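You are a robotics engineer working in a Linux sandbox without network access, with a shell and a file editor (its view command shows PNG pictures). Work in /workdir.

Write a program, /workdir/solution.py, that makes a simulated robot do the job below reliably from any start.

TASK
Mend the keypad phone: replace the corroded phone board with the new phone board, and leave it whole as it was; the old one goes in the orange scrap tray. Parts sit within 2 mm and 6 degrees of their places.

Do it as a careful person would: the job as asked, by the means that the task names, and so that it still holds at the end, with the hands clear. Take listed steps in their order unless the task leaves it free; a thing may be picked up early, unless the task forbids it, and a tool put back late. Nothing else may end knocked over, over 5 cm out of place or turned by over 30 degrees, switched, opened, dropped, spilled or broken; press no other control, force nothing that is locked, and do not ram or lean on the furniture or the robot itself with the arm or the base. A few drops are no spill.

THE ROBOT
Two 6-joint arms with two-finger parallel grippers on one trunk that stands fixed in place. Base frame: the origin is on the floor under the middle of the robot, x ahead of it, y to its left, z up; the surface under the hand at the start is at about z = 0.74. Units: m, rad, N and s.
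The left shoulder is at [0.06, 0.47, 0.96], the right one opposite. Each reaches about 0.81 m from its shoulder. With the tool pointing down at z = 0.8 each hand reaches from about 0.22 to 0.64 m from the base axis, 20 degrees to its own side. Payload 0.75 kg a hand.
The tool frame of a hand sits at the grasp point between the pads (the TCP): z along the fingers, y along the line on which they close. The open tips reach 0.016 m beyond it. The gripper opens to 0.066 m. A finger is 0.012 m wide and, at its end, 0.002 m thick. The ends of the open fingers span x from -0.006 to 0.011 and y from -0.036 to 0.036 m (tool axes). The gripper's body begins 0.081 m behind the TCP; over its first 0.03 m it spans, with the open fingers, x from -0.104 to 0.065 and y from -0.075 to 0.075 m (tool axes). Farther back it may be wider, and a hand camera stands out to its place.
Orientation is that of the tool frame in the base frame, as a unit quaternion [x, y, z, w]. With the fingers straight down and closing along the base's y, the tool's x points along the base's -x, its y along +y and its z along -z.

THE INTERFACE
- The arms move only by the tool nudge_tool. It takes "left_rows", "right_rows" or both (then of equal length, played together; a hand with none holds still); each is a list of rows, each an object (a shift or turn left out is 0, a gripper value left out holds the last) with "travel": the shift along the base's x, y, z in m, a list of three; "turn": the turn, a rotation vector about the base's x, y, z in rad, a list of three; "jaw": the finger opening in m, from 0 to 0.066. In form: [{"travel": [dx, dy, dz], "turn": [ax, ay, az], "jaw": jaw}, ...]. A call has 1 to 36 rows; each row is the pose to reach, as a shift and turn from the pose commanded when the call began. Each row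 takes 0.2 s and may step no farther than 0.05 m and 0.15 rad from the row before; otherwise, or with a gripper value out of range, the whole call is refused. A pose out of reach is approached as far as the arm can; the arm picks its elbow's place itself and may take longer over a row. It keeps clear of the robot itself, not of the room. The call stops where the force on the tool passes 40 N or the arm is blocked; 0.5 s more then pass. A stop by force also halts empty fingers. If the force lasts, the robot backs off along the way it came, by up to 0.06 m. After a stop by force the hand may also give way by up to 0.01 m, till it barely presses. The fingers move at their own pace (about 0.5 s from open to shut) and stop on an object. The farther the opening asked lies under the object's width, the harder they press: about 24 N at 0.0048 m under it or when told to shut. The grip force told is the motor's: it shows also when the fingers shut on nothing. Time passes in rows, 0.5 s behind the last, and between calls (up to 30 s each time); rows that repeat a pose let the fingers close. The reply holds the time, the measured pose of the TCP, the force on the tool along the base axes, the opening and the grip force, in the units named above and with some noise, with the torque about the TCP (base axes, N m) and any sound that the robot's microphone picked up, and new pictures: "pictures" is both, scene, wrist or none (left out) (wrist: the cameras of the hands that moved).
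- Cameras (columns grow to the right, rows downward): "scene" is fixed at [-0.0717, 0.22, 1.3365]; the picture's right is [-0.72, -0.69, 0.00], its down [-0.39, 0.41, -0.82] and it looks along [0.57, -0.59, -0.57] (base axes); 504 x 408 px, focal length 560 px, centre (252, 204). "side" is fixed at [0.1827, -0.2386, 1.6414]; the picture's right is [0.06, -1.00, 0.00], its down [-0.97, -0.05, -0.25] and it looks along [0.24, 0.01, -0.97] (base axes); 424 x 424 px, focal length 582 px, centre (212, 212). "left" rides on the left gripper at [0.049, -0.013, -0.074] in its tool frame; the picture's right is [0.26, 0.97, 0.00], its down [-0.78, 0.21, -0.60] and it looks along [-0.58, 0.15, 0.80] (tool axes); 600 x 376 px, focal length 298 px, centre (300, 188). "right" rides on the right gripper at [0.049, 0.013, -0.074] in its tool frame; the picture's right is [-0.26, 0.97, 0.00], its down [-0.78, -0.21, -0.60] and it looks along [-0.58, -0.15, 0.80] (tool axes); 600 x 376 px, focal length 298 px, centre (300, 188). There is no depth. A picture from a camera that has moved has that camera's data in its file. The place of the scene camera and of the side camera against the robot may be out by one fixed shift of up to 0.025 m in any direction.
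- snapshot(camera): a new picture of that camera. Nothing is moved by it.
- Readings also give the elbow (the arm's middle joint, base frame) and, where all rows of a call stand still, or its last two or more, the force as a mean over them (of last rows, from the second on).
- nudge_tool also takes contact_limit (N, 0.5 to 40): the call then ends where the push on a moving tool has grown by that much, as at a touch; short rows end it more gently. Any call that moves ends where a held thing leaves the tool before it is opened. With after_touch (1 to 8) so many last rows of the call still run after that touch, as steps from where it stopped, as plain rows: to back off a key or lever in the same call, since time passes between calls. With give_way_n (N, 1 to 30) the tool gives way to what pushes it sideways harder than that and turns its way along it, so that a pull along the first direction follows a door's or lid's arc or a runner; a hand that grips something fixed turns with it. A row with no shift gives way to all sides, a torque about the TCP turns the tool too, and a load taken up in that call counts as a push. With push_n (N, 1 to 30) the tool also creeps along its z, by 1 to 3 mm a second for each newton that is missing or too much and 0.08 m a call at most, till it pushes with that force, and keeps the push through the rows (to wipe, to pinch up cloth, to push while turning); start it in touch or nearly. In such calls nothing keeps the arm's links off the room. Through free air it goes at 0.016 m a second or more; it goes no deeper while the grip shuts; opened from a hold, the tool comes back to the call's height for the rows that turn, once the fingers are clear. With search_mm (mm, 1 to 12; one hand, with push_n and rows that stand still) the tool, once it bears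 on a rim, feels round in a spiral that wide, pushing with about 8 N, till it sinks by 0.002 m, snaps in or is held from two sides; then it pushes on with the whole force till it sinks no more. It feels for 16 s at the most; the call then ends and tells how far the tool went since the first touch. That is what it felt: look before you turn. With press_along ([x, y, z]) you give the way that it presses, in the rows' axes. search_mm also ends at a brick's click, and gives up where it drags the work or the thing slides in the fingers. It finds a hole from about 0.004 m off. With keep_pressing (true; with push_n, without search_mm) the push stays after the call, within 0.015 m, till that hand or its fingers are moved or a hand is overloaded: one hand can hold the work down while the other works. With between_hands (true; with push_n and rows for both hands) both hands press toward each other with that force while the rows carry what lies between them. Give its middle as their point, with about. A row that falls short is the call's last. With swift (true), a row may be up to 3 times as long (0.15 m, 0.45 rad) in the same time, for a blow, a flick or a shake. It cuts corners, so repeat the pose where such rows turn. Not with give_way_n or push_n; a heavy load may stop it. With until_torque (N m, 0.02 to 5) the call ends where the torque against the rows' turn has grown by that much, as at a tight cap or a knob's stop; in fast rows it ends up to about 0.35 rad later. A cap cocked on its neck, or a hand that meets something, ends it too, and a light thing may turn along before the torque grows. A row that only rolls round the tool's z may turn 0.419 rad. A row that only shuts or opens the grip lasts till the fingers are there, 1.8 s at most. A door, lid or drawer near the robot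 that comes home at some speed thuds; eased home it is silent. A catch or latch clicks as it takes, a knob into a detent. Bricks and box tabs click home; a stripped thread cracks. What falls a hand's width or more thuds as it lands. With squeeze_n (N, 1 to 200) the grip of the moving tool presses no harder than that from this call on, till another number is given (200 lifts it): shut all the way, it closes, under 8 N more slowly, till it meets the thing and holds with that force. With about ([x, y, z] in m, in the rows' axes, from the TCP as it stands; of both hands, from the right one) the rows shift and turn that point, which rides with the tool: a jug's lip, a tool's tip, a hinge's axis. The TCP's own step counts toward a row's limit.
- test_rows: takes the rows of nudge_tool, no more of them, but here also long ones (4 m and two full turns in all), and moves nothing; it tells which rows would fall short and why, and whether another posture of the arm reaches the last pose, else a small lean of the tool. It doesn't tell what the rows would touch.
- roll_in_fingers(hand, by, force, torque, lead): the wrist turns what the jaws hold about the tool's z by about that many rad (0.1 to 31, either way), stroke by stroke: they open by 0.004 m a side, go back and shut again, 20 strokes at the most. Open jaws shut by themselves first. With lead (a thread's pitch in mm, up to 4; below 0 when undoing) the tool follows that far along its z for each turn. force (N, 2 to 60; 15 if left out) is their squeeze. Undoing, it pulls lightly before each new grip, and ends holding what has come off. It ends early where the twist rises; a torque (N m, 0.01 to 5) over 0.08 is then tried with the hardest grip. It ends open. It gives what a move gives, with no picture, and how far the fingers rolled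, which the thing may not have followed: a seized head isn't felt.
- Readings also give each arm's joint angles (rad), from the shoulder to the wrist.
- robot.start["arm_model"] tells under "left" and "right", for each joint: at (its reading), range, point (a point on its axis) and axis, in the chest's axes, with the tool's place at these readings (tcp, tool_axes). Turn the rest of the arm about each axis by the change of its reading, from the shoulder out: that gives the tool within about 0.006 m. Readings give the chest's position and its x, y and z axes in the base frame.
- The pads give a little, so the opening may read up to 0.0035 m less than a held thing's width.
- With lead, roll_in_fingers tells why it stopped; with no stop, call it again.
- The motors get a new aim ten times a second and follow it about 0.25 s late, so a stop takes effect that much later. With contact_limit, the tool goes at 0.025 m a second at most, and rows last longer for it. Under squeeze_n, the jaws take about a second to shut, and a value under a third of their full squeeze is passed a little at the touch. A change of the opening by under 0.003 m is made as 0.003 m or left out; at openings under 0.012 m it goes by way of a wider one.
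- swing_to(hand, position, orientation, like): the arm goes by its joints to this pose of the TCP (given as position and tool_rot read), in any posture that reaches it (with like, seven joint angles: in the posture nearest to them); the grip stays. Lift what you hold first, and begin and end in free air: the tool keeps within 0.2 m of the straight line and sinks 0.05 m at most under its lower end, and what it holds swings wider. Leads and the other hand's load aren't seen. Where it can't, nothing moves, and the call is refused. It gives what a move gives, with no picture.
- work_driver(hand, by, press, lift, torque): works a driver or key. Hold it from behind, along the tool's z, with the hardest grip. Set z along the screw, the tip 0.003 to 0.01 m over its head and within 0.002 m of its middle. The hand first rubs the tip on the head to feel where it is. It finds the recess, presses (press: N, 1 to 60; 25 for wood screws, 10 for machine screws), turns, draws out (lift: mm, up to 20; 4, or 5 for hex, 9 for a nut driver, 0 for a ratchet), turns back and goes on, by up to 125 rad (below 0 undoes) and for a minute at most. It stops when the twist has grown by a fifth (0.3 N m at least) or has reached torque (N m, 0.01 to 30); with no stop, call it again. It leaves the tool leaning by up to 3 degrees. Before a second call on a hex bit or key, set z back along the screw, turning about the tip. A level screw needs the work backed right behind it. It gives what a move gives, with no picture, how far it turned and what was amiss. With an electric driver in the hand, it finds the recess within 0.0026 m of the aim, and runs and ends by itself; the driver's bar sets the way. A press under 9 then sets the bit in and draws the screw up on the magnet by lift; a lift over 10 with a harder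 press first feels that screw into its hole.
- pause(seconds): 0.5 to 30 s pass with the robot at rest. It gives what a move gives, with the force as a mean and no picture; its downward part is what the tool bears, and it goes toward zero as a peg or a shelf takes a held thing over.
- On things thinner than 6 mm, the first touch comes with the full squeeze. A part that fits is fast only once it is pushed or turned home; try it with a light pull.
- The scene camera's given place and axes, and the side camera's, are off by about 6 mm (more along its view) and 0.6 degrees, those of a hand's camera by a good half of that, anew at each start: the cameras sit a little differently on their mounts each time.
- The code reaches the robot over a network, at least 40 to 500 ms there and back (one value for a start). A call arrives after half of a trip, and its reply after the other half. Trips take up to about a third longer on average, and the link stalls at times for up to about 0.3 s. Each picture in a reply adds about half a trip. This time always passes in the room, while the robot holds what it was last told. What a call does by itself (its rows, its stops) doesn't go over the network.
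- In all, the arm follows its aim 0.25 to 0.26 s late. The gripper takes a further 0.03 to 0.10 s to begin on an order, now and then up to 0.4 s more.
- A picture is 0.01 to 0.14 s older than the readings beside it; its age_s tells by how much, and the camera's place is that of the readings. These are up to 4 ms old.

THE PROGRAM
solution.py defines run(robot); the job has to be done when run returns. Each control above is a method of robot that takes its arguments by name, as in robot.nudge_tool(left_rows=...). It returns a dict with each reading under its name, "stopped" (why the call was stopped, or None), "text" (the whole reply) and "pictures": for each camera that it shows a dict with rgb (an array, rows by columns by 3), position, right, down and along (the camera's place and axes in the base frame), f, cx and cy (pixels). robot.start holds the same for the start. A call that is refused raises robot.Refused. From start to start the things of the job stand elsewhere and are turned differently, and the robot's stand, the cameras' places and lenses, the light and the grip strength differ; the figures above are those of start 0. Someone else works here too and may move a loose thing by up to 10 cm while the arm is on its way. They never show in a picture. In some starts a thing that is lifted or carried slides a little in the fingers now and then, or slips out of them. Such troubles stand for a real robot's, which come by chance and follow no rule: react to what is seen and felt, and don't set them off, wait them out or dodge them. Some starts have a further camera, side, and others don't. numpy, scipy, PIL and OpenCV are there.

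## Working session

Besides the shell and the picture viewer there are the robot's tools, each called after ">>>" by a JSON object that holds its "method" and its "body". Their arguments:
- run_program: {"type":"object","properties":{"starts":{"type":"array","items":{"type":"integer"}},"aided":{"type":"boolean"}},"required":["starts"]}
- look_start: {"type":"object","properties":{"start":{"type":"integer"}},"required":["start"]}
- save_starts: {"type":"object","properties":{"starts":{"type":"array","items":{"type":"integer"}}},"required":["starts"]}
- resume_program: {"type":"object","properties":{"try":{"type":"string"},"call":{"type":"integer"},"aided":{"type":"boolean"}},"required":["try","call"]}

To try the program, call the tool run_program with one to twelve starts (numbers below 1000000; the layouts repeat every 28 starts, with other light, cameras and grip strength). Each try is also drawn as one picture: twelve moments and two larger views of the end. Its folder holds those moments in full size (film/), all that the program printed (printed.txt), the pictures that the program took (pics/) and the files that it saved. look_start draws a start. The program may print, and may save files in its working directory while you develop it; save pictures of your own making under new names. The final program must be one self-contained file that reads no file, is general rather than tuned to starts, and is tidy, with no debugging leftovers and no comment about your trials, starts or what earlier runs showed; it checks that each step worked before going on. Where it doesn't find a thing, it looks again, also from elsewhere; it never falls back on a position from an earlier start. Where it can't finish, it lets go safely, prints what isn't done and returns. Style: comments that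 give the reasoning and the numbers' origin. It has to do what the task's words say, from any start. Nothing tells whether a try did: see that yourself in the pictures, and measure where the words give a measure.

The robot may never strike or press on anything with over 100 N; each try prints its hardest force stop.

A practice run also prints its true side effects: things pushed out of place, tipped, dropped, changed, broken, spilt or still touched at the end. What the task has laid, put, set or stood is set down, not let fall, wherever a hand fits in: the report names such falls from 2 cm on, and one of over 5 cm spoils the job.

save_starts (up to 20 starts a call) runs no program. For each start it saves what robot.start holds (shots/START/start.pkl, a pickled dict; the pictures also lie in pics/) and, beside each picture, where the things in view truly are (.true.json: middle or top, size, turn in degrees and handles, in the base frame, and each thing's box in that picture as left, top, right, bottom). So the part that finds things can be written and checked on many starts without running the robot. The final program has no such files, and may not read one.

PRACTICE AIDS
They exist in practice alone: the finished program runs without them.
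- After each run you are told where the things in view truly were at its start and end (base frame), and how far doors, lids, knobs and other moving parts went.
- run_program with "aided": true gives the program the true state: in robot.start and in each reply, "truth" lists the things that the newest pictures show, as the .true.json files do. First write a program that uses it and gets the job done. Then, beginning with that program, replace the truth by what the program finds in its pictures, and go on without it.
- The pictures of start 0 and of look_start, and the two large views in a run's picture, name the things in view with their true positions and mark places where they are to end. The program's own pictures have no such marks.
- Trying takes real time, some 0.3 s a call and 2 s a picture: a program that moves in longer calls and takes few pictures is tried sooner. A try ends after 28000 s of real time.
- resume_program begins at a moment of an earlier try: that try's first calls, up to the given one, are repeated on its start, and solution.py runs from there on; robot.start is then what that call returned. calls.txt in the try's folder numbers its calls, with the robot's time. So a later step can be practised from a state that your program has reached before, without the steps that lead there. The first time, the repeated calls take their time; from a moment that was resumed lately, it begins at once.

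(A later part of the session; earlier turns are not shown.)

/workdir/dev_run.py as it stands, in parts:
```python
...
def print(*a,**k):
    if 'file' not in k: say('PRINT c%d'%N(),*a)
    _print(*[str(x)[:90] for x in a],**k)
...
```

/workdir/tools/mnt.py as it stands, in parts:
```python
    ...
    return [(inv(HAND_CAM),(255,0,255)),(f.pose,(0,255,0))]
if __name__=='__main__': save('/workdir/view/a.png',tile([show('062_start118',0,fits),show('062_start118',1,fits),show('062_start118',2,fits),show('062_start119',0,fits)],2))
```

>>> {"method": "run_program", "body": {"starts": [158,159,160,161,162,163,164,165,166,167,168,169]}}

```text
start 158: the program ran to its end; ended at 689 s after 585 calls; force stops 0; side effects: none; picture: runs/068_start158/film.png
truly, at the start (base frame, m): new phone board middle [0.456, -0.156, 0.755], turned -88.0 degrees; small phone screen middle [0.467, -0.245, 0.782], turned -90.0 degrees; black keypad middle [0.418, -0.245, 0.783], turned -90.0 degrees; red front cover middle [0.445, -0.245, 0.78], turned -90.0 degrees; scrap top [0.445, -0.05, 0.744], turned -90.0 degrees; woofer middle [0.315, 0.105, 0.756], turned -90.0 degrees; woofer middle [0.405, 0.105, 0.756], turned -90.0 degrees; orange scrap tray middle [0.445, -0.05, 0.751], turned -90.0 degrees; green parts rest middle [0.43, -0.425, 0.746], turned -90.0 degrees; tweeter middle [0.49, 0.105, 0.752], turned -90.0 degrees; grey parts rest middle [0.43, -0.35, 0.746], turned -90.0 degrees; grey front panel middle [0.405, 0.197, 0.748], turned -90.0 degrees; blue board rest middle [0.455, -0.156, 0.746], turned -88.0 degrees; phone leaflet middle [0.617, -0.301, 0.887], turned -87.0 degrees; phone holder middle [0.445, -0.245, 0.762], turned -90.0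 degrees; brown speaker cabinet middle [0.405, 0.3, 0.771], turned -90.0 degrees
truly, at the end (base frame, m): new phone board middle [0.446, -0.245, 0.779], turned -90.0 degrees; small phone screen middle [0.467, -0.245, 0.782], turned -90.0 degrees; black keypad middle [0.417, -0.246, 0.783], turned -90.0 degrees; red front cover middle [0.445, -0.245, 0.78], turned -90.0 degrees; corroded phone board middle [0.445, -0.049, 0.747], turned -89.0 degrees; scrap top [0.445, -0.049, 0.744], turned -90.0 degrees; phone holder middle [0.445, -0.245, 0.762], turned -90.0 degrees; blue board rest middle [0.455, -0.156, 0.746], turned -88.0 degrees; phone leaflet middle [0.617, -0.301, 0.887], turned -87.0 degrees; grey parts rest middle [0.43, -0.35, 0.746], turned -90.0 degrees; green parts rest middle [0.43, -0.425, 0.746], turned -90.0 degrees; orange scrap tray middle [0.445, -0.049, 0.751], turned -90.0 degrees; woofer middle [0.315, 0.105, 0.756], turned -90.0 degrees; brown speaker cabinet middle [0.405, 0.3, 0.771], turned -90.0 degrees; grey front panel middle [0.405, 0.197, 0.748], turned -90.0 degrees; woofer middle [0.405, 0.105, 0.756], turned -90.0 degrees
not in its seat: earpiece
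The phone is mended and the old board is in the tray.

start 159: the program ran to its end; ended at 656 s after 563 calls; force stops 0; side effects: none; picture: runs/068_start159/film.png
truly, at the start (base frame, m): new phone board middle [0.464, -0.144, 0.755], turned -81.0 degrees; small phone screen middle [0.467, -0.245, 0.782], turned -90.0 degrees; black keypad middle [0.418, -0.245, 0.783], turned -90.0 degrees; red front cover middle [0.445, -0.245, 0.78], turned -90.0 degrees; scrap top [0.445, -0.05, 0.744], turned -90.0 degrees; orange scrap tray middle [0.445, -0.05, 0.751], turned -90.0 degrees; woofer middle [0.315, 0.105, 0.756], turned -90.0 degrees; woofer middle [0.405, 0.105, 0.756], turned -90.0 degrees; blue board rest middle [0.463, -0.145, 0.746], turned -81.0 degrees; tweeter middle [0.49, 0.105, 0.752], turned -90.0 degrees; grey parts rest middle [0.43, -0.35, 0.746], turned -90.0 degrees; green parts rest middle [0.43, -0.425, 0.746], turned -90.0 degrees; grey front panel middle [0.405, 0.197, 0.748], turned -90.0 degrees; phone holder middle [0.445, -0.245, 0.762], turned -90.0 degrees; phone leaflet middle [0.622, -0.217, 0.887], turned -89.0 degrees; brown speaker cabinet middle [0.405, 0.3, 0.771], turned -90.0 degrees
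truly, at the end (base frame, m): new phone board middle [0.447, -0.245, 0.779], turned -90.0 degrees; small phone screen middle [0.467, -0.244, 0.782], turned -90.0 degrees; black keypad middle [0.417, -0.246, 0.783], turned -90.0 degrees; red front cover middle [0.445, -0.245, 0.78], turned -90.0 degrees; corroded phone board middle [0.447, -0.053, 0.747], turned -90.0 degrees; scrap top [0.445, -0.053, 0.744], turned -90.0 degrees; phone holder middle [0.445, -0.245, 0.762], turned -90.0 degrees; phone leaflet middle [0.622, -0.217, 0.887], turned -89.0 degrees; blue board rest middle [0.463, -0.145, 0.746], turned -81.0 degrees; grey parts rest middle [0.43, -0.35, 0.746], turned -90.0 degrees; green parts rest middle [0.43, -0.425, 0.746], turned -90.0 degrees; orange scrap tray middle [0.445, -0.053, 0.751], turned -90.0 degrees; woofer middle [0.315, 0.105, 0.756], turned -90.0 degrees; brown speaker cabinet middle [0.405, 0.3, 0.771], turned -90.0 degrees; grey front panel middle [0.405, 0.197, 0.748], turned -90.0 degrees; woofer middle [0.405, 0.105, 0.756], turned -90.0 degrees
The phone is mended and the old board is in the tray.

start 160: the program ran to its end; ended at 655 s after 573 calls; force stops 0; side effects: none; picture: runs/068_start160/film.png
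truly, at the start (base frame, m): new phone board middle [0.378, -0.145, 0.755], turned -77.0 degrees; small phone screen middle [0.467, -0.245, 0.782], turned -90.0 degrees; black keypad middle [0.418, -0.245, 0.783], turned -90.0 degrees; red front cover middle [0.445, -0.245, 0.78], turned -90.0 degrees; scrap top [0.445, -0.05, 0.744], turned -90.0 degrees; woofer middle [0.315, 0.105, 0.756], turned -90.0 degrees; woofer middle [0.405, 0.105, 0.756], turned -90.0 degrees; orange scrap tray middle [0.445, -0.05, 0.751], turned -90.0 degrees; blue board rest middle [0.377, -0.145, 0.746], turned -77.0 degrees; tweeter middle [0.49, 0.105, 0.752], turned -90.0 degrees; grey front panel middle [0.405, 0.197, 0.748], turned -90.0 degrees; grey parts rest middle [0.43, -0.35, 0.746], turned -90.0 degrees; green parts rest middle [0.43, -0.425, 0.746], turned -90.0 degrees; phone holder middle [0.445, -0.245, 0.762], turned -90.0 degrees; phone leaflet middle [0.628, -0.27, 0.887], turned -88.0 degrees; brown speaker cabinet middle [0.405, 0.3, 0.771], turned -90.0 degrees
truly, at the end (base frame, m): new phone board middle [0.447, -0.244, 0.779], turned -90.0 degrees; small phone screen middle [0.467, -0.245, 0.782], turned -90.0 degrees; black keypad middle [0.418, -0.245, 0.783], turned -90.0 degrees; red front cover middle [0.445, -0.245, 0.78], turned -90.0 degrees; corroded phone board middle [0.446, -0.051, 0.747], turned -90.0 degrees; scrap top [0.445, -0.05, 0.744], turned -90.0 degrees; phone holder middle [0.445, -0.245, 0.762], turned -90.0 degrees; phone leaflet middle [0.628, -0.27, 0.887], turned -88.0 degrees; grey parts rest middle [0.43, -0.35, 0.746], turned -90.0 degrees; blue board rest middle [0.377, -0.145, 0.746], turned -77.0 degrees; green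 parts rest middle [0.43, -0.425, 0.746], turned -90.0 degrees; orange scrap tray middle [0.445, -0.05, 0.751], turned -90.0 degrees; woofer middle [0.315, 0.105, 0.756], turned -90.0 degrees; brown speaker cabinet middle [0.405, 0.3, 0.771], turned -90.0 degrees; grey front panel middle [0.405, 0.197, 0.748], turned -90.0 degrees; woofer middle [0.405, 0.105, 0.756], turned -90.0 degrees
The phone is mended and the old board is in the tray.

start 161: the program ran to its end; ended at 739 s after 577 calls; force stops 0; side effects: none; picture: runs/068_start161/film.png
truly, at the start (base frame, m): new phone board middle [0.471, -0.139, 0.755], turned -94.0 degrees; small phone screen middle [0.467, -0.245, 0.782], turned -90.0 degrees; black keypad middle [0.418, -0.245, 0.783], turned -90.0 degrees; red front cover middle [0.445, -0.245, 0.78], turned -90.0 degrees; scrap top [0.445, -0.05, 0.744], turned -90.0 degrees; woofer middle [0.315, 0.105, 0.756], turned -90.0 degrees; woofer middle [0.405, 0.105, 0.756], turned -90.0 degrees; orange scrap tray middle [0.445, -0.05, 0.751], turned -90.0 degrees; tweeter middle [0.49, 0.105, 0.752], turned -90.0 degrees; blue board rest middle [0.47, -0.139, 0.746], turned -94.0 degrees; green parts rest middle [0.43, -0.425, 0.746], turned -90.0 degrees; grey parts rest middle [0.43, -0.35, 0.746], turned -90.0 degrees; grey front panel middle [0.405, 0.197, 0.748], turned -90.0 degrees; phone leaflet middle [0.616, -0.234, 0.887], turned -91.0 degrees; phone holder middle [0.445, -0.245, 0.762], turned -90.0 degrees; brown speaker cabinet middle [0.405, 0.3, 0.771], turned -90.0 degrees
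truly, at the end (base frame, m): new phone board middle [0.446, -0.245, 0.779], turned -90.0 degrees; small phone screen middle [0.467, -0.245, 0.782], turned -90.0 degrees; black keypad middle [0.418, -0.246, 0.783], turned -90.0 degrees; red front cover middle [0.445, -0.245, 0.78], turned -91.0 degrees; corroded phone board middle [0.448, -0.051, 0.747], turned -90.0 degrees; scrap top [0.445, -0.05, 0.744], turned -90.0 degrees; phone holder middle [0.445, -0.245, 0.762], turned -90.0 degrees; phone leaflet middle [0.616, -0.234, 0.887], turned -91.0 degrees; grey parts rest middle [0.43, -0.35, 0.746], turned -90.0 degrees; blue board rest middle [0.47, -0.139, 0.746], turned -94.0 degrees; green parts rest middle [0.43, -0.425, 0.746], turned -90.0 degrees; orange scrap tray middle [0.445, -0.05, 0.751], turned -90.0 degrees; woofer middle [0.315, 0.105, 0.756], turned -90.0 degrees; brown speaker cabinet middle [0.405, 0.3, 0.771], turned -90.0 degrees; grey front panel middle [0.405, 0.197, 0.748], turned -90.0 degrees; woofer middle [0.405, 0.105, 0.756], turned -90.0 degrees
The phone is mended and the old board is in the tray.

start 162: the program ran to its end; ended at 821 s after 546 calls; force stops 0; side effects: none; picture: runs/068_start162/film.png
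truly, at the start (base frame, m): new phone board middle [0.466, -0.143, 0.755], turned -91.0 degrees; small phone screen middle [0.517, -0.245, 0.782], turned -90.0 degrees; black keypad middle [0.468, -0.245, 0.783], turned -90.0 degrees; red front cover middle [0.495, -0.245, 0.78], turned -90.0 degrees; scrap top [0.495, -0.05, 0.744], turned -90.0 degrees; woofer middle [0.365, 0.105, 0.756], turned -90.0 degrees; woofer middle [0.455, 0.105, 0.756], turned -90.0 degrees; orange scrap tray middle [0.495, -0.05, 0.751], turned -90.0 degrees; blue board rest middle [0.465, -0.143, 0.746], turned -91.0 degrees; green parts rest middle [0.48, -0.425, 0.746], turned -90.0 degrees; grey parts rest middle [0.48, -0.35, 0.746], turned -90.0 degrees; tweeter middle [0.54, 0.105, 0.752], turned -90.0 degrees; grey front panel middle [0.455, 0.197, 0.748], turned -90.0 degrees; phone holder middle [0.495, -0.245, 0.762], turned -90.0 degrees; phone leaflet middle [0.682, -0.185, 0.887], turned -91.0 degrees; brown speaker cabinet middle [0.455, 0.3, 0.771], turned -90.0 degrees
truly, at the end (base frame, m): new phone board middle [0.497, -0.245, 0.779], turned -90.0 degrees; small phone screen middle [0.518, -0.245, 0.782], turned -90.0 degrees; black keypad middle [0.468, -0.245, 0.783], turned -90.0 degrees; red front cover middle [0.495, -0.245, 0.78], turned -90.0 degrees; corroded phone board middle [0.496, -0.054, 0.747], turned -90.0 degrees; scrap top [0.495, -0.053, 0.744], turned -90.0 degrees; phone holder middle [0.495, -0.245, 0.762], turned -90.0 degrees; blue board rest middle [0.465, -0.143, 0.746], turned -91.0 degrees; grey parts rest middle [0.48, -0.35, 0.746], turned -90.0 degrees; phone leaflet middle [0.682, -0.185, 0.887], turned -91.0 degrees;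 green parts rest middle [0.48, -0.425, 0.746], turned -90.0 degrees; orange scrap tray middle [0.495, -0.053, 0.751], turned -90.0 degrees; woofer middle [0.365, 0.105, 0.756], turned -90.0 degrees; brown speaker cabinet middle [0.455, 0.3, 0.771], turned -90.0 degrees; grey front panel middle [0.455, 0.197, 0.748], turned -90.0 degrees; woofer middle [0.455, 0.105, 0.756], turned -90.0 degrees
The phone is mended and the old board is in the tray.

start 163: the program ran to its end; ended at 793 s after 607 calls; force stops 0; side effects: none; picture: runs/068_start163/film.png
truly, at the start (base frame, m): new phone board middle [0.419, -0.128, 0.755], turned -94.0 degrees; small phone screen middle [0.467, -0.245, 0.782], turned -90.0 degrees; black keypad middle [0.418, -0.245, 0.783], turned -90.0 degrees; red front cover middle [0.445, -0.245, 0.78], turned -90.0 degrees; scrap top [0.445, -0.05, 0.744], turned -90.0 degrees; woofer middle [0.315, 0.105, 0.756], turned -90.0 degrees; woofer middle [0.405, 0.105, 0.756], turned -90.0 degrees; orange scrap tray middle [0.445, -0.05, 0.751], turned -90.0 degrees; tweeter middle [0.49, 0.105, 0.752], turned -90.0 degrees; blue board rest middle [0.418, -0.128, 0.746], turned -94.0 degrees; grey front panel middle [0.405, 0.197, 0.748], turned -90.0 degrees; grey parts rest middle [0.43, -0.35, 0.746], turned -90.0 degrees; green parts rest middle [0.43, -0.425, 0.746], turned -90.0 degrees; phone holder middle [0.445, -0.245, 0.762], turned -90.0 degrees; brown speaker cabinet middle [0.405, 0.3, 0.771], turned -90.0 degrees; phone leaflet middle [0.625, -0.286, 0.887], turned -92.0 degrees
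truly, at the end (base frame, m): new phone board middle [0.446, -0.244, 0.779], turned -89.0 degrees; small phone screen middle [0.467, -0.244, 0.782], turned -90.0 degrees; black keypad middle [0.418, -0.245, 0.783], turned -90.0 degrees; red front cover middle [0.445, -0.245, 0.78], turned -90.0 degrees; corroded phone board middle [0.446, -0.049, 0.747], turned -90.0 degrees; scrap top [0.445, -0.048, 0.744], turned -90.0 degrees; phone holder middle [0.445, -0.245, 0.762], turned -90.0 degrees; grey parts rest middle [0.43, -0.35, 0.746], turned -90.0 degrees; phone leaflet middle [0.625, -0.286, 0.887], turned -92.0 degrees; blue board rest middle [0.418, -0.128, 0.746], turned -94.0 degrees; green parts rest middle [0.43, -0.425, 0.746], turned -90.0 degrees; orange scrap tray middle [0.445, -0.048, 0.751], turned -90.0 degrees; woofer middle [0.315, 0.105, 0.756], turned -90.0 degrees; brown speaker cabinet middle [0.405, 0.3, 0.771], turned -90.0 degrees; grey front panel middle [0.405, 0.197, 0.748], turned -90.0 degrees; woofer middle [0.405, 0.105, 0.756], turned -90.0 degrees
The phone is mended and the old board is in the tray.

start 164: the program ran to its end; ended at 785 s after 563 calls; force stops 0; side effects: none; picture: runs/068_start164/film.png
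truly, at the start (base frame, m): new phone board middle [0.468, -0.15, 0.755], turned -89.0 degrees; small phone screen middle [0.467, -0.245, 0.782], turned -90.0 degrees; black keypad middle [0.418, -0.245, 0.783], turned -90.0 degrees; red front cover middle [0.445, -0.245, 0.78], turned -90.0 degrees; scrap top [0.445, -0.05, 0.744], turned -90.0 degrees; woofer middle [0.315, 0.105, 0.756], turned -90.0 degrees; woofer middle [0.405, 0.105, 0.756], turned -90.0 degrees; orange scrap tray middle [0.445, -0.05, 0.751], turned -90.0 degrees; tweeter middle [0.49, 0.105, 0.752], turned -90.0 degrees; blue board rest middle [0.467, -0.15, 0.746], turned -89.0 degrees; grey front panel middle [0.405, 0.197, 0.748], turned -90.0 degrees; phone holder middle [0.445, -0.245, 0.762], turned -90.0 degrees; grey parts rest middle [0.43, -0.35, 0.746], turned -90.0 degrees; green parts rest middle [0.43, -0.425, 0.746], turned -90.0 degrees; brown speaker cabinet middle [0.405, 0.3, 0.771], turned -90.0 degrees; phone leaflet middle [0.616, -0.264, 0.887], turned -91.0 degrees
truly, at the end (base frame, m): new phone board middle [0.446, -0.245, 0.779], turned -90.0 degrees; small phone screen middle [0.467, -0.245, 0.782], turned -90.0 degrees; black keypad middle [0.418, -0.246, 0.783], turned -90.0 degrees; red front cover middle [0.445, -0.245, 0.78], turned -90.0 degrees; corroded phone board middle [0.446, -0.051, 0.747], turned -90.0 degrees; scrap top [0.445, -0.051, 0.744], turned -90.0 degrees; phone holder middle [0.445, -0.245, 0.762], turned -90.0 degrees; phone leaflet middle [0.616, -0.264, 0.887], turned -91.0 degrees; blue board rest middle [0.467, -0.15, 0.746], turned -89.0 degrees; grey parts rest middle [0.43, -0.35, 0.746], turned -90.0 degrees; green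 parts rest middle [0.43, -0.425, 0.746], turned -90.0 degrees; orange scrap tray middle [0.445, -0.051, 0.751], turned -90.0 degrees; woofer middle [0.315, 0.105, 0.756], turned -90.0 degrees; brown speaker cabinet middle [0.405, 0.3, 0.771], turned -90.0 degrees; grey front panel middle [0.405, 0.197, 0.748], turned -90.0 degrees; woofer middle [0.405, 0.105, 0.756], turned -90.0 degrees
The phone is mended and the old board is in the tray.

start 165: the program ran to its end; ended at 767 s after 601 calls; force stops 0; side effects: none; picture: runs/068_start165/film.png
truly, at the start (base frame, m): new phone board middle [0.429, -0.147, 0.755], turned -93.0 degrees; small phone screen middle [0.467, -0.245, 0.782], turned -90.0 degrees; black keypad middle [0.418, -0.245, 0.783], turned -90.0 degrees; red front cover middle [0.445, -0.245, 0.78], turned -90.0 degrees; scrap top [0.445, -0.05, 0.744], turned -90.0 degrees; woofer middle [0.315, 0.105, 0.756], turned -90.0 degrees; orange scrap tray middle [0.445, -0.05, 0.751], turned -90.0 degrees; woofer middle [0.405, 0.105, 0.756], turned -90.0 degrees; blue board rest middle [0.428, -0.147, 0.746], turned -93.0 degrees; grey parts rest middle [0.43, -0.35, 0.746], turned -90.0 degrees; green parts rest middle [0.43, -0.425, 0.746], turned -90.0 degrees; phone holder middle [0.445, -0.245, 0.762], turned -90.0 degrees; tweeter middle [0.49, 0.105, 0.752], turned -90.0 degrees; grey front panel middle [0.405, 0.197, 0.748], turned -90.0 degrees; phone leaflet middle [0.62, -0.25, 0.887], turned -89.0 degrees; brown speaker cabinet middle [0.405, 0.3, 0.771], turned -90.0 degrees
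truly, at the end (base frame, m): new phone board middle [0.447, -0.245, 0.779], turned -90.0 degrees; small phone screen middle [0.468, -0.245, 0.782], turned -90.0 degrees; black keypad middle [0.418, -0.245, 0.783], turned -90.0 degrees; red front cover middle [0.445, -0.245, 0.78], turned -90.0 degrees; corroded phone board middle [0.447, -0.048, 0.747], turned -89.0 degrees; scrap top [0.445, -0.049, 0.744], turned -90.0 degrees; phone holder middle [0.445, -0.245, 0.762], turned -90.0 degrees; phone leaflet middle [0.62, -0.25, 0.887], turned -89.0 degrees; blue board rest middle [0.428, -0.147, 0.746], turned -93.0 degrees; grey parts rest middle [0.43, -0.35, 0.746], turned -90.0 degrees; green parts rest middle [0.43, -0.425, 0.746], turned -90.0 degrees; orange scrap tray middle [0.445, -0.049, 0.751], turned -90.0 degrees; woofer middle [0.315, 0.105, 0.756], turned -90.0 degrees; brown speaker cabinet middle [0.405, 0.3, 0.771], turned -90.0 degrees; grey front panel middle [0.405, 0.197, 0.748], turned -90.0 degrees; woofer middle [0.405, 0.105, 0.756], turned -90.0 degrees
a move was stopped in row 5 (right hand): the held thing left the tool; the commanded pose is now the measured one
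the screen has slipped out of the fingers
The phone is mended and the old board is in the tray.

start 166: the program ran to its end; ended at 608 s after 515 calls; force stops 0; side effects: none; picture: runs/068_start166/film.png
truly, at the start (base frame, m): new phone board middle [0.471, -0.147, 0.755], turned -102.0 degrees; small phone screen middle [0.467, -0.245, 0.782], turned -90.0 degrees; black keypad middle [0.418, -0.245, 0.783], turned -90.0 degrees; red front cover middle [0.445, -0.245, 0.78], turned -90.0 degrees; scrap top [0.445, -0.05, 0.744], turned -90.0 degrees; woofer middle [0.315, 0.105, 0.756], turned -90.0 degrees; orange scrap tray middle [0.445, -0.05, 0.751], turned -90.0 degrees; woofer middle [0.405, 0.105, 0.756], turned -90.0 degrees; blue board rest middle [0.47, -0.147, 0.746], turned -102.0 degrees; tweeter middle [0.49, 0.105, 0.752], turned -90.0 degrees; green parts rest middle [0.43, -0.425, 0.746], turned -90.0 degrees; grey front panel middle [0.405, 0.197, 0.748], turned -90.0 degrees; phone holder middle [0.445, -0.245, 0.762], turned -90.0 degrees; grey parts rest middle [0.43, -0.35, 0.746], turned -90.0 degrees; brown speaker cabinet middle [0.405, 0.3, 0.771], turned -90.0 degrees; phone leaflet middle [0.629, -0.235, 0.887], turned -92.0 degrees
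truly, at the end (base frame, m): new phone board middle [0.447, -0.244, 0.779], turned -90.0 degrees; small phone screen middle [0.468, -0.245, 0.782], turned -90.0 degrees; black keypad middle [0.418, -0.245, 0.783], turned -90.0 degrees; red front cover middle [0.445, -0.245, 0.78], turned -90.0 degrees; corroded phone board middle [0.447, -0.048, 0.747], turned -90.0 degrees; scrap top [0.445, -0.049, 0.744], turned -90.0 degrees; phone holder middle [0.445, -0.245, 0.762], turned -90.0 degrees; blue board rest middle [0.47, -0.147, 0.746], turned -102.0 degrees; phone leaflet middle [0.629, -0.235, 0.887], turned -92.0 degrees; grey parts rest middle [0.43, -0.35, 0.746], turned -90.0 degrees; green parts rest middle [0.43, -0.425, 0.746], turned -90.0 degrees; orange scrap tray middle [0.445, -0.049, 0.751], turned -90.0 degrees; woofer middle [0.315, 0.105, 0.756], turned -90.0 degrees; brown speaker cabinet middle [0.405, 0.3, 0.771], turned -90.0 degrees; grey front panel middle [0.405, 0.197, 0.748], turned -90.0 degrees; woofer middle [0.405, 0.105, 0.756], turned -90.0 degrees
The phone is mended and the old board is in the tray.

start 167: the program ran to its end; ended at 689 s after 579 calls; force stops 0; side effects: none; picture: runs/068_start167/film.png
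truly, at the start (base frame, m): new phone board middle [0.489, -0.145, 0.755], turned -85.0 degrees; small phone screen middle [0.517, -0.245, 0.782], turned -90.0 degrees; black keypad middle [0.468, -0.245, 0.783], turned -90.0 degrees; red front cover middle [0.495, -0.245, 0.78], turned -90.0 degrees; scrap top [0.487, -0.043, 0.744], turned -95.0 degrees; woofer middle [0.365, 0.105, 0.756], turned -90.0 degrees; woofer middle [0.455, 0.105, 0.756], turned -90.0 degrees; orange scrap tray middle [0.487, -0.043, 0.751], turned -95.0 degrees; green parts rest middle [0.48, -0.425, 0.746], turned -90.0 degrees; grey parts rest middle [0.48, -0.35, 0.746], turned -90.0 degrees; blue board rest middle [0.488, -0.145, 0.746], turned -85.0 degrees; tweeter middle [0.54, 0.105, 0.752], turned -90.0 degrees; grey front panel middle [0.455, 0.197, 0.748], turned -90.0 degrees; phone holder middle [0.495, -0.245, 0.762], turned -90.0 degrees; phone leaflet middle [0.683, -0.213, 0.887], turned -89.0 degrees; brown speaker cabinet middle [0.455, 0.3, 0.771], turned -90.0 degrees
truly, at the end (base frame, m): new phone board middle [0.495, -0.245, 0.779], turned -90.0 degrees; small phone screen middle [0.516, -0.245, 0.782], turned -91.0 degrees; black keypad middle [0.467, -0.245, 0.783], turned -90.0 degrees; red front cover middle [0.495, -0.245, 0.78], turned -90.0 degrees; corroded phone board middle [0.491, -0.049, 0.747], turned -95.0 degrees; scrap top [0.486, -0.05, 0.744], turned -93.0 degrees; phone holder middle [0.495, -0.245, 0.762], turned -90.0 degrees; blue board rest middle [0.488, -0.145, 0.746], turned -85.0 degrees; grey parts rest middle [0.48, -0.35, 0.746], turned -90.0 degrees; phone leaflet middle [0.683, -0.213, 0.887], turned -89.0 degrees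; green parts rest middle [0.48, -0.425, 0.746], turned -90.0 degrees; orange scrap tray middle [0.486, -0.05, 0.751], turned -93.0 degrees; woofer middle [0.365, 0.105, 0.756], turned -90.0 degrees; brown speaker cabinet middle [0.455, 0.3, 0.771], turned -90.0 degrees; grey front panel middle [0.455, 0.197, 0.748], turned -90.0 degrees; woofer middle [0.455, 0.105, 0.756], turned -90.0 degrees
not in its seat: earpiece
The phone is mended and the old board is in the tray.

start 168: the program ran to its end; ended at 852 s after 690 calls; force stops 0; side effects: none; picture: runs/068_start168/film.png
truly, at the start (base frame, m): new phone board middle [0.441, -0.15, 0.755], turned -89.0 degrees; small phone screen middle [0.467, -0.245, 0.782], turned -90.0 degrees; black keypad middle [0.418, -0.245, 0.783], turned -90.0 degrees; red front cover middle [0.445, -0.245, 0.78], turned -90.0 degrees; scrap top [0.445, -0.05, 0.744], turned -90.0 degrees; woofer middle [0.315, 0.105, 0.756], turned -90.0 degrees; grey parts rest middle [0.43, -0.35, 0.746], turned -90.0 degrees; phone holder middle [0.445, -0.245, 0.762], turned -90.0 degrees; green parts rest middle [0.43, -0.425, 0.746], turned -90.0 degrees; woofer middle [0.405, 0.105, 0.756], turned -90.0 degrees; orange scrap tray middle [0.445, -0.05, 0.751], turned -90.0 degrees; blue board rest middle [0.44, -0.15, 0.746], turned -89.0 degrees; phone leaflet middle [0.625, -0.274, 0.887], turned -88.0 degrees; grey front panel middle [0.405, 0.197, 0.748], turned -90.0 degrees; tweeter middle [0.49, 0.105, 0.752], turned -90.0 degrees; brown speaker cabinet middle [0.405, 0.3, 0.771], turned -90.0 degrees
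truly, at the end (base frame, m): new phone board middle [0.447, -0.245, 0.779], turned -90.0 degrees; small phone screen middle [0.467, -0.244, 0.782], turned -90.0 degrees; black keypad middle [0.418, -0.245, 0.783], turned -90.0 degrees; red front cover middle [0.445, -0.245, 0.78], turned -90.0 degrees; corroded phone board middle [0.446, -0.048, 0.747], turned -90.0 degrees; scrap top [0.445, -0.049, 0.744], turned -90.0 degrees; phone holder middle [0.445, -0.245, 0.762], turned -90.0 degrees; blue board rest middle [0.44, -0.15, 0.746], turned -89.0 degrees; phone leaflet middle [0.625, -0.274, 0.887], turned -88.0 degrees; grey parts rest middle [0.43, -0.35, 0.746], turned -90.0 degrees; green parts rest middle [0.43, -0.425, 0.746], turned -90.0 degrees; orange scrap tray middle [0.445, -0.049, 0.751], turned -90.0 degrees; woofer middle [0.315, 0.105, 0.756], turned -90.0 degrees; brown speaker cabinet middle [0.405, 0.3, 0.771], turned -90.0 degrees; grey front panel middle [0.405, 0.197, 0.748], turned -90.0 degrees; woofer middle [0.405, 0.105, 0.756], turned -90.0 degrees
a move was stopped in row 4 (right hand): the held thing left the tool; the commanded pose is now the measured one
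the keypad has slipped out of the fingers
The phone is mended and the old board is in the tray.

start 169: the program ran to its end; ended at 642 s after 507 calls; force stops 0; side effects: none; picture: runs/068_start169/film.png
truly, at the start (base frame, m): new phone board middle [0.511, -0.149, 0.755], turned -85.0 degrees; small phone screen middle [0.517, -0.245, 0.782], turned -90.0 degrees; black keypad middle [0.468, -0.245, 0.783], turned -90.0 degrees; red front cover middle [0.495, -0.245, 0.78], turned -90.0 degrees; scrap top [0.495, -0.05, 0.744], turned -90.0 degrees; woofer middle [0.365, 0.105, 0.756], turned -90.0 degrees; green parts rest middle [0.48, -0.425, 0.746], turned -90.0 degrees; grey parts rest middle [0.48, -0.35, 0.746], turned -90.0 degrees; woofer middle [0.455, 0.105, 0.756], turned -90.0 degrees; orange scrap tray middle [0.495, -0.05, 0.751], turned -90.0 degrees; phone holder middle [0.495, -0.245, 0.762], turned -90.0 degrees; blue board rest middle [0.51, -0.149, 0.746], turned -85.0 degrees; tweeter middle [0.54, 0.105, 0.752], turned -90.0 degrees; grey front panel middle [0.455, 0.197, 0.748], turned -90.0 degrees; phone leaflet middle [0.674, -0.244, 0.887], turned -91.0 degrees; brown speaker cabinet middle [0.455, 0.3, 0.771], turned -90.0 degrees
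truly, at the end (base frame, m): new phone board middle [0.497, -0.244, 0.779], turned -90.0 degrees; small phone screen middle [0.518, -0.244, 0.782], turned -90.0 degrees; black keypad middle [0.468, -0.245, 0.783], turned -90.0 degrees; red front cover middle [0.495, -0.245, 0.78], turned -90.0 degrees; corroded phone board middle [0.495, -0.05, 0.747], turned -89.0 degrees; scrap top [0.495, -0.051, 0.744], turned -90.0 degrees; phone holder middle [0.495, -0.245, 0.762], turned -90.0 degrees; phone leaflet middle [0.674, -0.244, 0.887], turned -91.0 degrees; blue board rest middle [0.51, -0.149, 0.746], turned -85.0 degrees; grey parts rest middle [0.48, -0.35, 0.746], turned -90.0 degrees; green parts rest middle [0.48, -0.425, 0.746], turned -90.0 degrees; orange scrap tray middle [0.495, -0.051, 0.751], turned -90.0 degrees; woofer middle [0.365, 0.105, 0.756], turned -90.0 degrees; brown speaker cabinet middle [0.455, 0.3, 0.771], turned -90.0 degrees; grey front panel middle [0.455, 0.197, 0.748], turned -90.0 degrees; woofer middle [0.455, 0.105, 0.756], turned -90.0 degrees
The phone is mended and the old board is in the tray.
```

View /workdir/runs/068_start158/film.png

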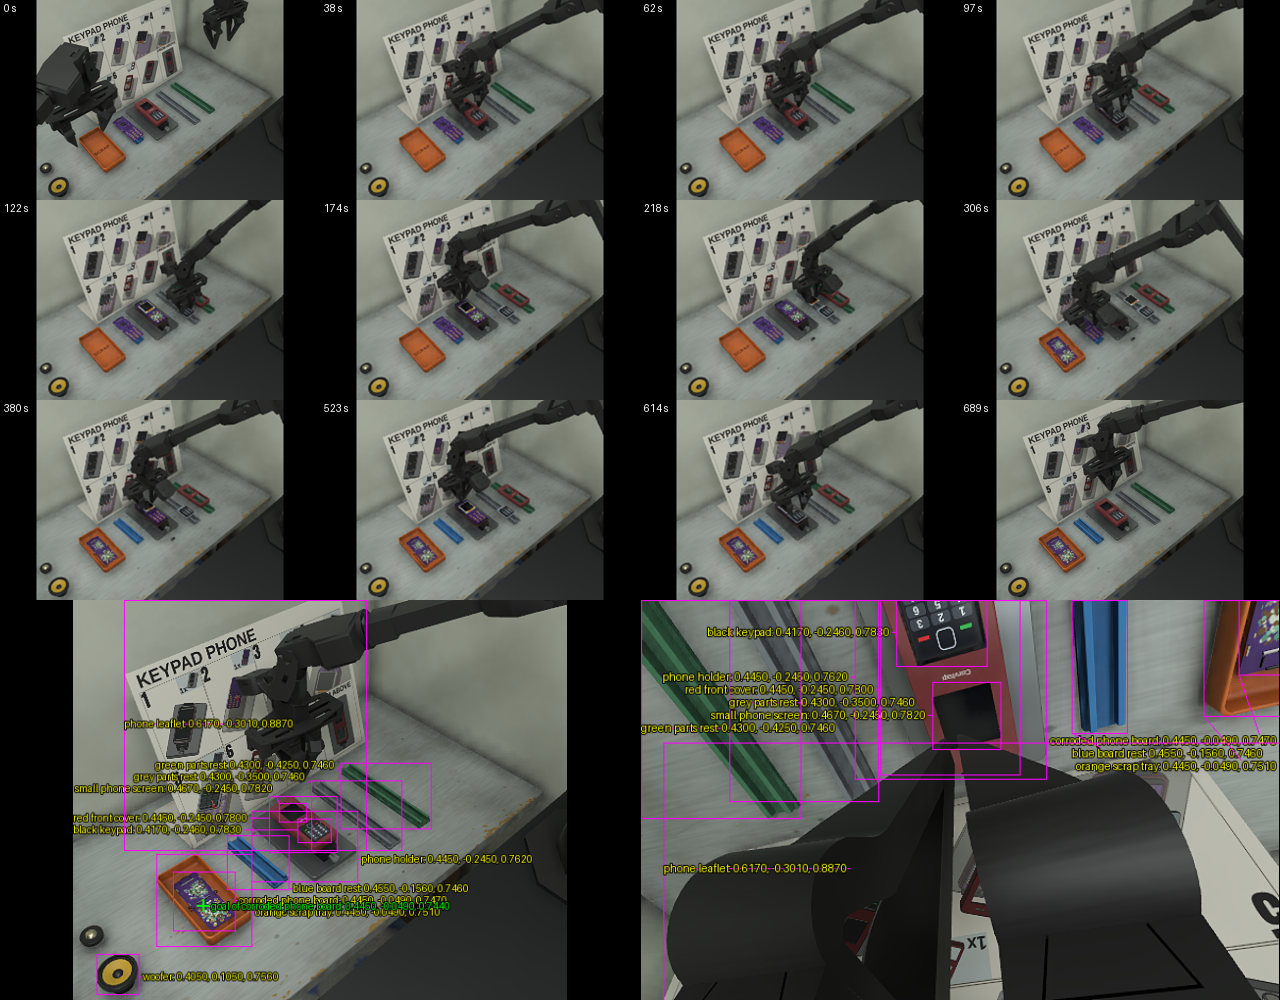

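```bash
cd /workdir && ls runs/068_start158 runs/068_start158/pics | head -30; ls runs/068_start158/pics | wc -l; ls runs/068_start167/pics | wc -l; grep -c . runs/068_start158/calls.txt; head -20 runs/068_start158/calls.txt | cut -c1-200; grep -h "not in its seat" runs/06[0-8]*/printed.txt | sort | uniq -c; grep -l "not in its seat" runs/06[0-8]*/printed.txt
```

```text
runs/068_start158:
calls.txt
film
film.png
pics
printed.txt
solution.py

runs/068_start158/pics:
000_left.json
000_left.png
000_right.json
000_right.png
000_scene.json
000_scene.png
000_side.json
000_side.png
004_right.json
004_right.png
006_right.json
006_right.png
009_right.json
009_right.png
012_right.json
012_right.png
015_right.json
015_right.png
033_right.json
033_right.png
050_right.json
226
238
585
1 2.6 s nudge_tool
2 6.2 s nudge_tool
3 6.3 s snapshot
4 9.6 s nudge_tool
5 9.7 s snapshot
6 14.8 s nudge_tool
7 14.9 s snapshot
8 18.1 s nudge_tool
9 19.3 s nudge_tool
10 19.3 s snapshot
11 21.4 s nudge_tool
12 21.5 s snapshot
13 22.6 s nudge_tool
14 24.3 s nudge_tool
15 25.5 s nudge_tool
16 26.5 s nudge_tool
17 27.4 s nudge_tool
18 28.4 s nudge_tool
19 29.4 s nudge_tool
20 30.4 s nudge_tool
      4 not in its seat: earpiece
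runs/061_start111/printed.txt
runs/068_start158/printed.txt
runs/068_start167/printed.txt
```

```bash
cd /workdir && cat > tools/sheet.py <<'E'
import sys,glob,cv2,numpy as np
run,lo,hi=sys.argv[1],int(sys.argv[2]),int(sys.argv[3]);cols=int(sys.argv[4]) if len(sys.argv)>4 else 5
crop=list(map(int,sys.argv[5].split(','))) if len(sys.argv)>5 else None
fs=sorted((int(f.split('/')[-1].split('_')[0]),f) for f in glob.glob(f'/workdir/runs/{run}/pics/*_right.png'))
ims=[]
for n,f in fs:
    if lo<=n<=hi:
        im=cv2.imread(f)
        if crop: im=im[crop[1]:crop[3],crop[0]:crop[2]]
        s=1400/cols/im.shape[1];im=cv2.resize(im,None,fx=s,fy=s,interpolation=cv2.INTER_CUBIC if s>1 else cv2.INTER_AREA)
        cv2.putText(im,str(n),(3,16),0,0.55,(0,255,255),2);ims.append(im)
while len(ims)%cols: ims.append(ims[0]*0)
cv2.imwrite('/workdir/view/a.png',np.vstack([np.hstack(ims[i:i+cols]) for i in range(0,len(ims),cols)]))
E
python3 tools/sheet.py 068_start158 355 560 7 170,0,470,260
```

```text
(no output)
```

View /workdir/view/a.png

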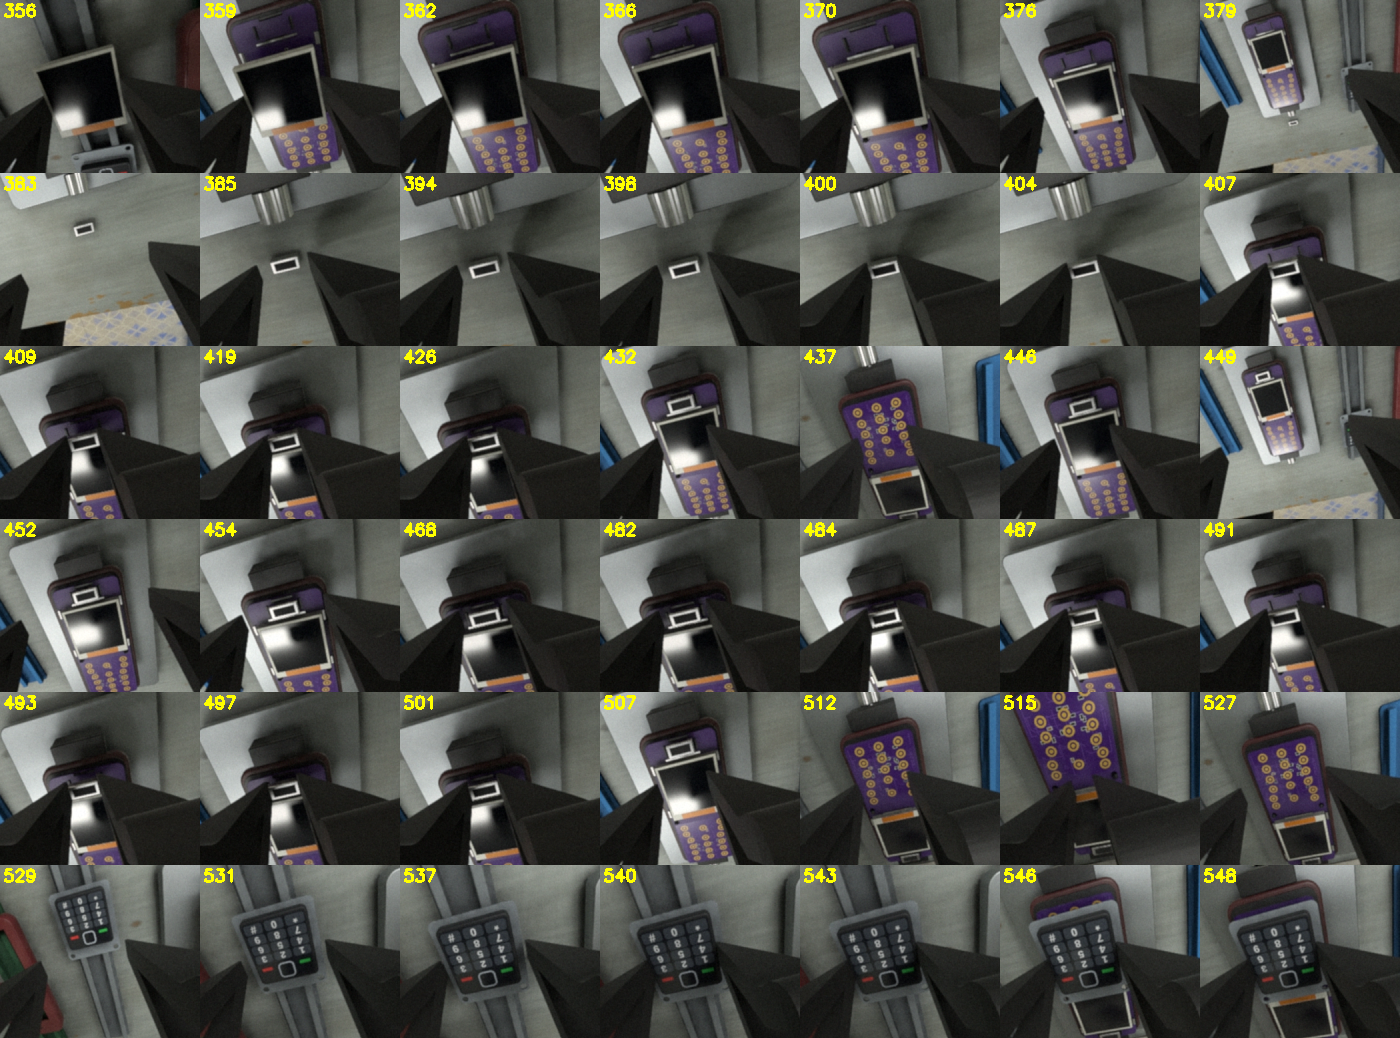

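```bash
cd /workdir && python3 - <<'E'
import cv2,numpy as np,glob
def L(r,n): return cv2.imread(f'runs/{r}/pics/{n:03d}_right.png')
print(sorted(int(f.split('/')[-1][:3]) for f in glob.glob('runs/068_start167/pics/*_right.png'))[60:])
ims=[L('068_start158',n)[150:376,200:480] for n in (437,512,527)]
ims=[cv2.resize(i,None,fx=1.7,fy=1.7,interpolation=cv2.INTER_CUBIC) for i in ims]
cv2.imwrite('view/b.png',np.hstack(ims))
E
python3 tools/sheet.py 068_start167 340 545 8 170,0,470,300; grep -B8 -A3 "not in its seat" runs/061_start111/out.txt | cut -c1-170
```

```text
[332, 338, 341, 345, 347, 356, 359, 361, 365, 368, 370, 378, 383, 390, 395, 397, 409, 411, 413, 430, 435, 437, 440, 443, 445, 452, 457, 463, 472, 475, 478, 480, 482, 496, 505, 519, 521, 524, 528, 530, 535, 541, 547, 552, 555, 557, 573, 576, 578, 581, 584, 587, 597, 601, 607, 609]
    move c386 travel<visit<inspect [-76.2 0.0 10.0|0.0 0.0 0.0] err [-0.8 -0.5 -1.7|-0.5 0.3 -0.2] b 0.0 w 25.4
    move c389 travel<visit<inspect [6.6 1.5 -5.9|-0.1 -0.0 -7.3] err [0.8 0.5 1.9|-0.4 0.1 0.5] b -0.3 w 25.4
  #78 c390 measure<spot<follow phone 438 0.87  d [-0.7 0.6 -0.3|-0.5 0.9 0.4] hand [-39.6 -0.4 71.7|0.1 -0.7 0.1] sd [ 0.6s
  #78 c390 measure<inspect<fit phone 107 0.89  d [0.1 -0.0 0.5|-0.2 -0.4 -0.0] hand [-39.2 -0.6 71.5|0.2 -0.3 0.1] sd [ 0.0s
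  #78 c390 inspect<fit new board 173 0.92  d [-0.1 -0.7 -0.1|0.1 -0.1 -0.8] hand [-34.5 -0.3 35.1|0.1 -0.2 1.0] sd [ 0.1s
  #78 c390 inspect<fit screen 134 1.00  d [-0.3 -0.0 -0.0|0.4 0.1 -0.6] hand [-60.5 -0.7 30.9|-0.3 -0.4 1.5] sd [ 0.1s
  SEATED True free 0.17 screen [-0.3 -0.0 -0.0|0.4 0.1 -0.6]
  #78 c390 inspect<fit earpiece 42 0.88 BAD d [0.5 -0.9 0.0|0.0 -0.0 0.1] hand [-90.2 0.7 29.8|0.1 -0.2 0.9] sd [ 0.1s
PRINT c390 not in its seat: earpiece
    jaws c392 [0.1 0.1 0.1|0.0 -0.1 -0.0] w 28.6 g 0.1 b -0.2
    move c393 travel<recover [0.0 0.0 -1.7|-0.1 0.3 -0.0] err [-0.2 -0.2 0.3|0.1 -0.2 0.0] b 0.2 w 28.6
CHECKPOINT 9 call 394
--
  #108 c535 measure<spot<follow phone 705 0.94  d [0.6 0.9 0.3|-0.0 -0.0 -0.0] hand [-40.9 -0.4 68.1|0.0 0.5 0.0] sd [ 0.7s
  #108 c535 measure<inspect<fit phone 153 0.88  d [-0.2 -0.1 0.2|0.1 -0.2 -0.2] hand [-40.5 -0.2 68.0|-0.1 0.7 0.2] sd [ 0.0s
  #108 c535 inspect<fit new board 25 0.78  d [0.0 -0.3 -0.0|0.0 0.0 -0.6] hand [-36.0 -0.2 31.5|-0.1 0.7 0.8] sd [ 0.1s
  #108 c535 inspect<fit screen 191 1.00  d [-0.3 -0.3 -0.3|0.6 0.2 -0.6] hand [-62.1 -0.3 27.4|-0.7 0.5 1.3] sd [ 0.1s
  SEATED True free -0.01 screen [-0.3 -0.3 -0.3|0.6 0.2 -0.6]
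  #108 c535 inspect<fit earpiece 40 0.83 BAD d [0.0 -1.2 0.0|0.0 -0.0 0.0] hand [-91.2 0.9 26.2|-0.1 0.7 0.8] sd [ 0.1s
  #108 c535 inspect<fit keypad 282 0.95  d [-0.7 -0.6 -0.2|1.0 0.2 0.2] hand [-10.8 0.8 25.2|-1.1 0.5 0.0] sd [ 0.1s
  SEATED True free 0.26 keypad [-0.7 -0.6 -0.2|1.0 0.2 0.2]
PRINT c535 not in its seat: earpiece
    jaws c537 [0.0 0.1 0.1|0.0 -0.1 -0.0] w 44.3 g 0.1 b 0.1
    move c538 travel<recover [0.0 0.0 1.7|0.1 -0.7 -0.0] err [-0.4 -0.9 -0.9|-0.2 0.2 -0.1] b -0.1 w 44.3
CHECKPOINT 11 call 539
```

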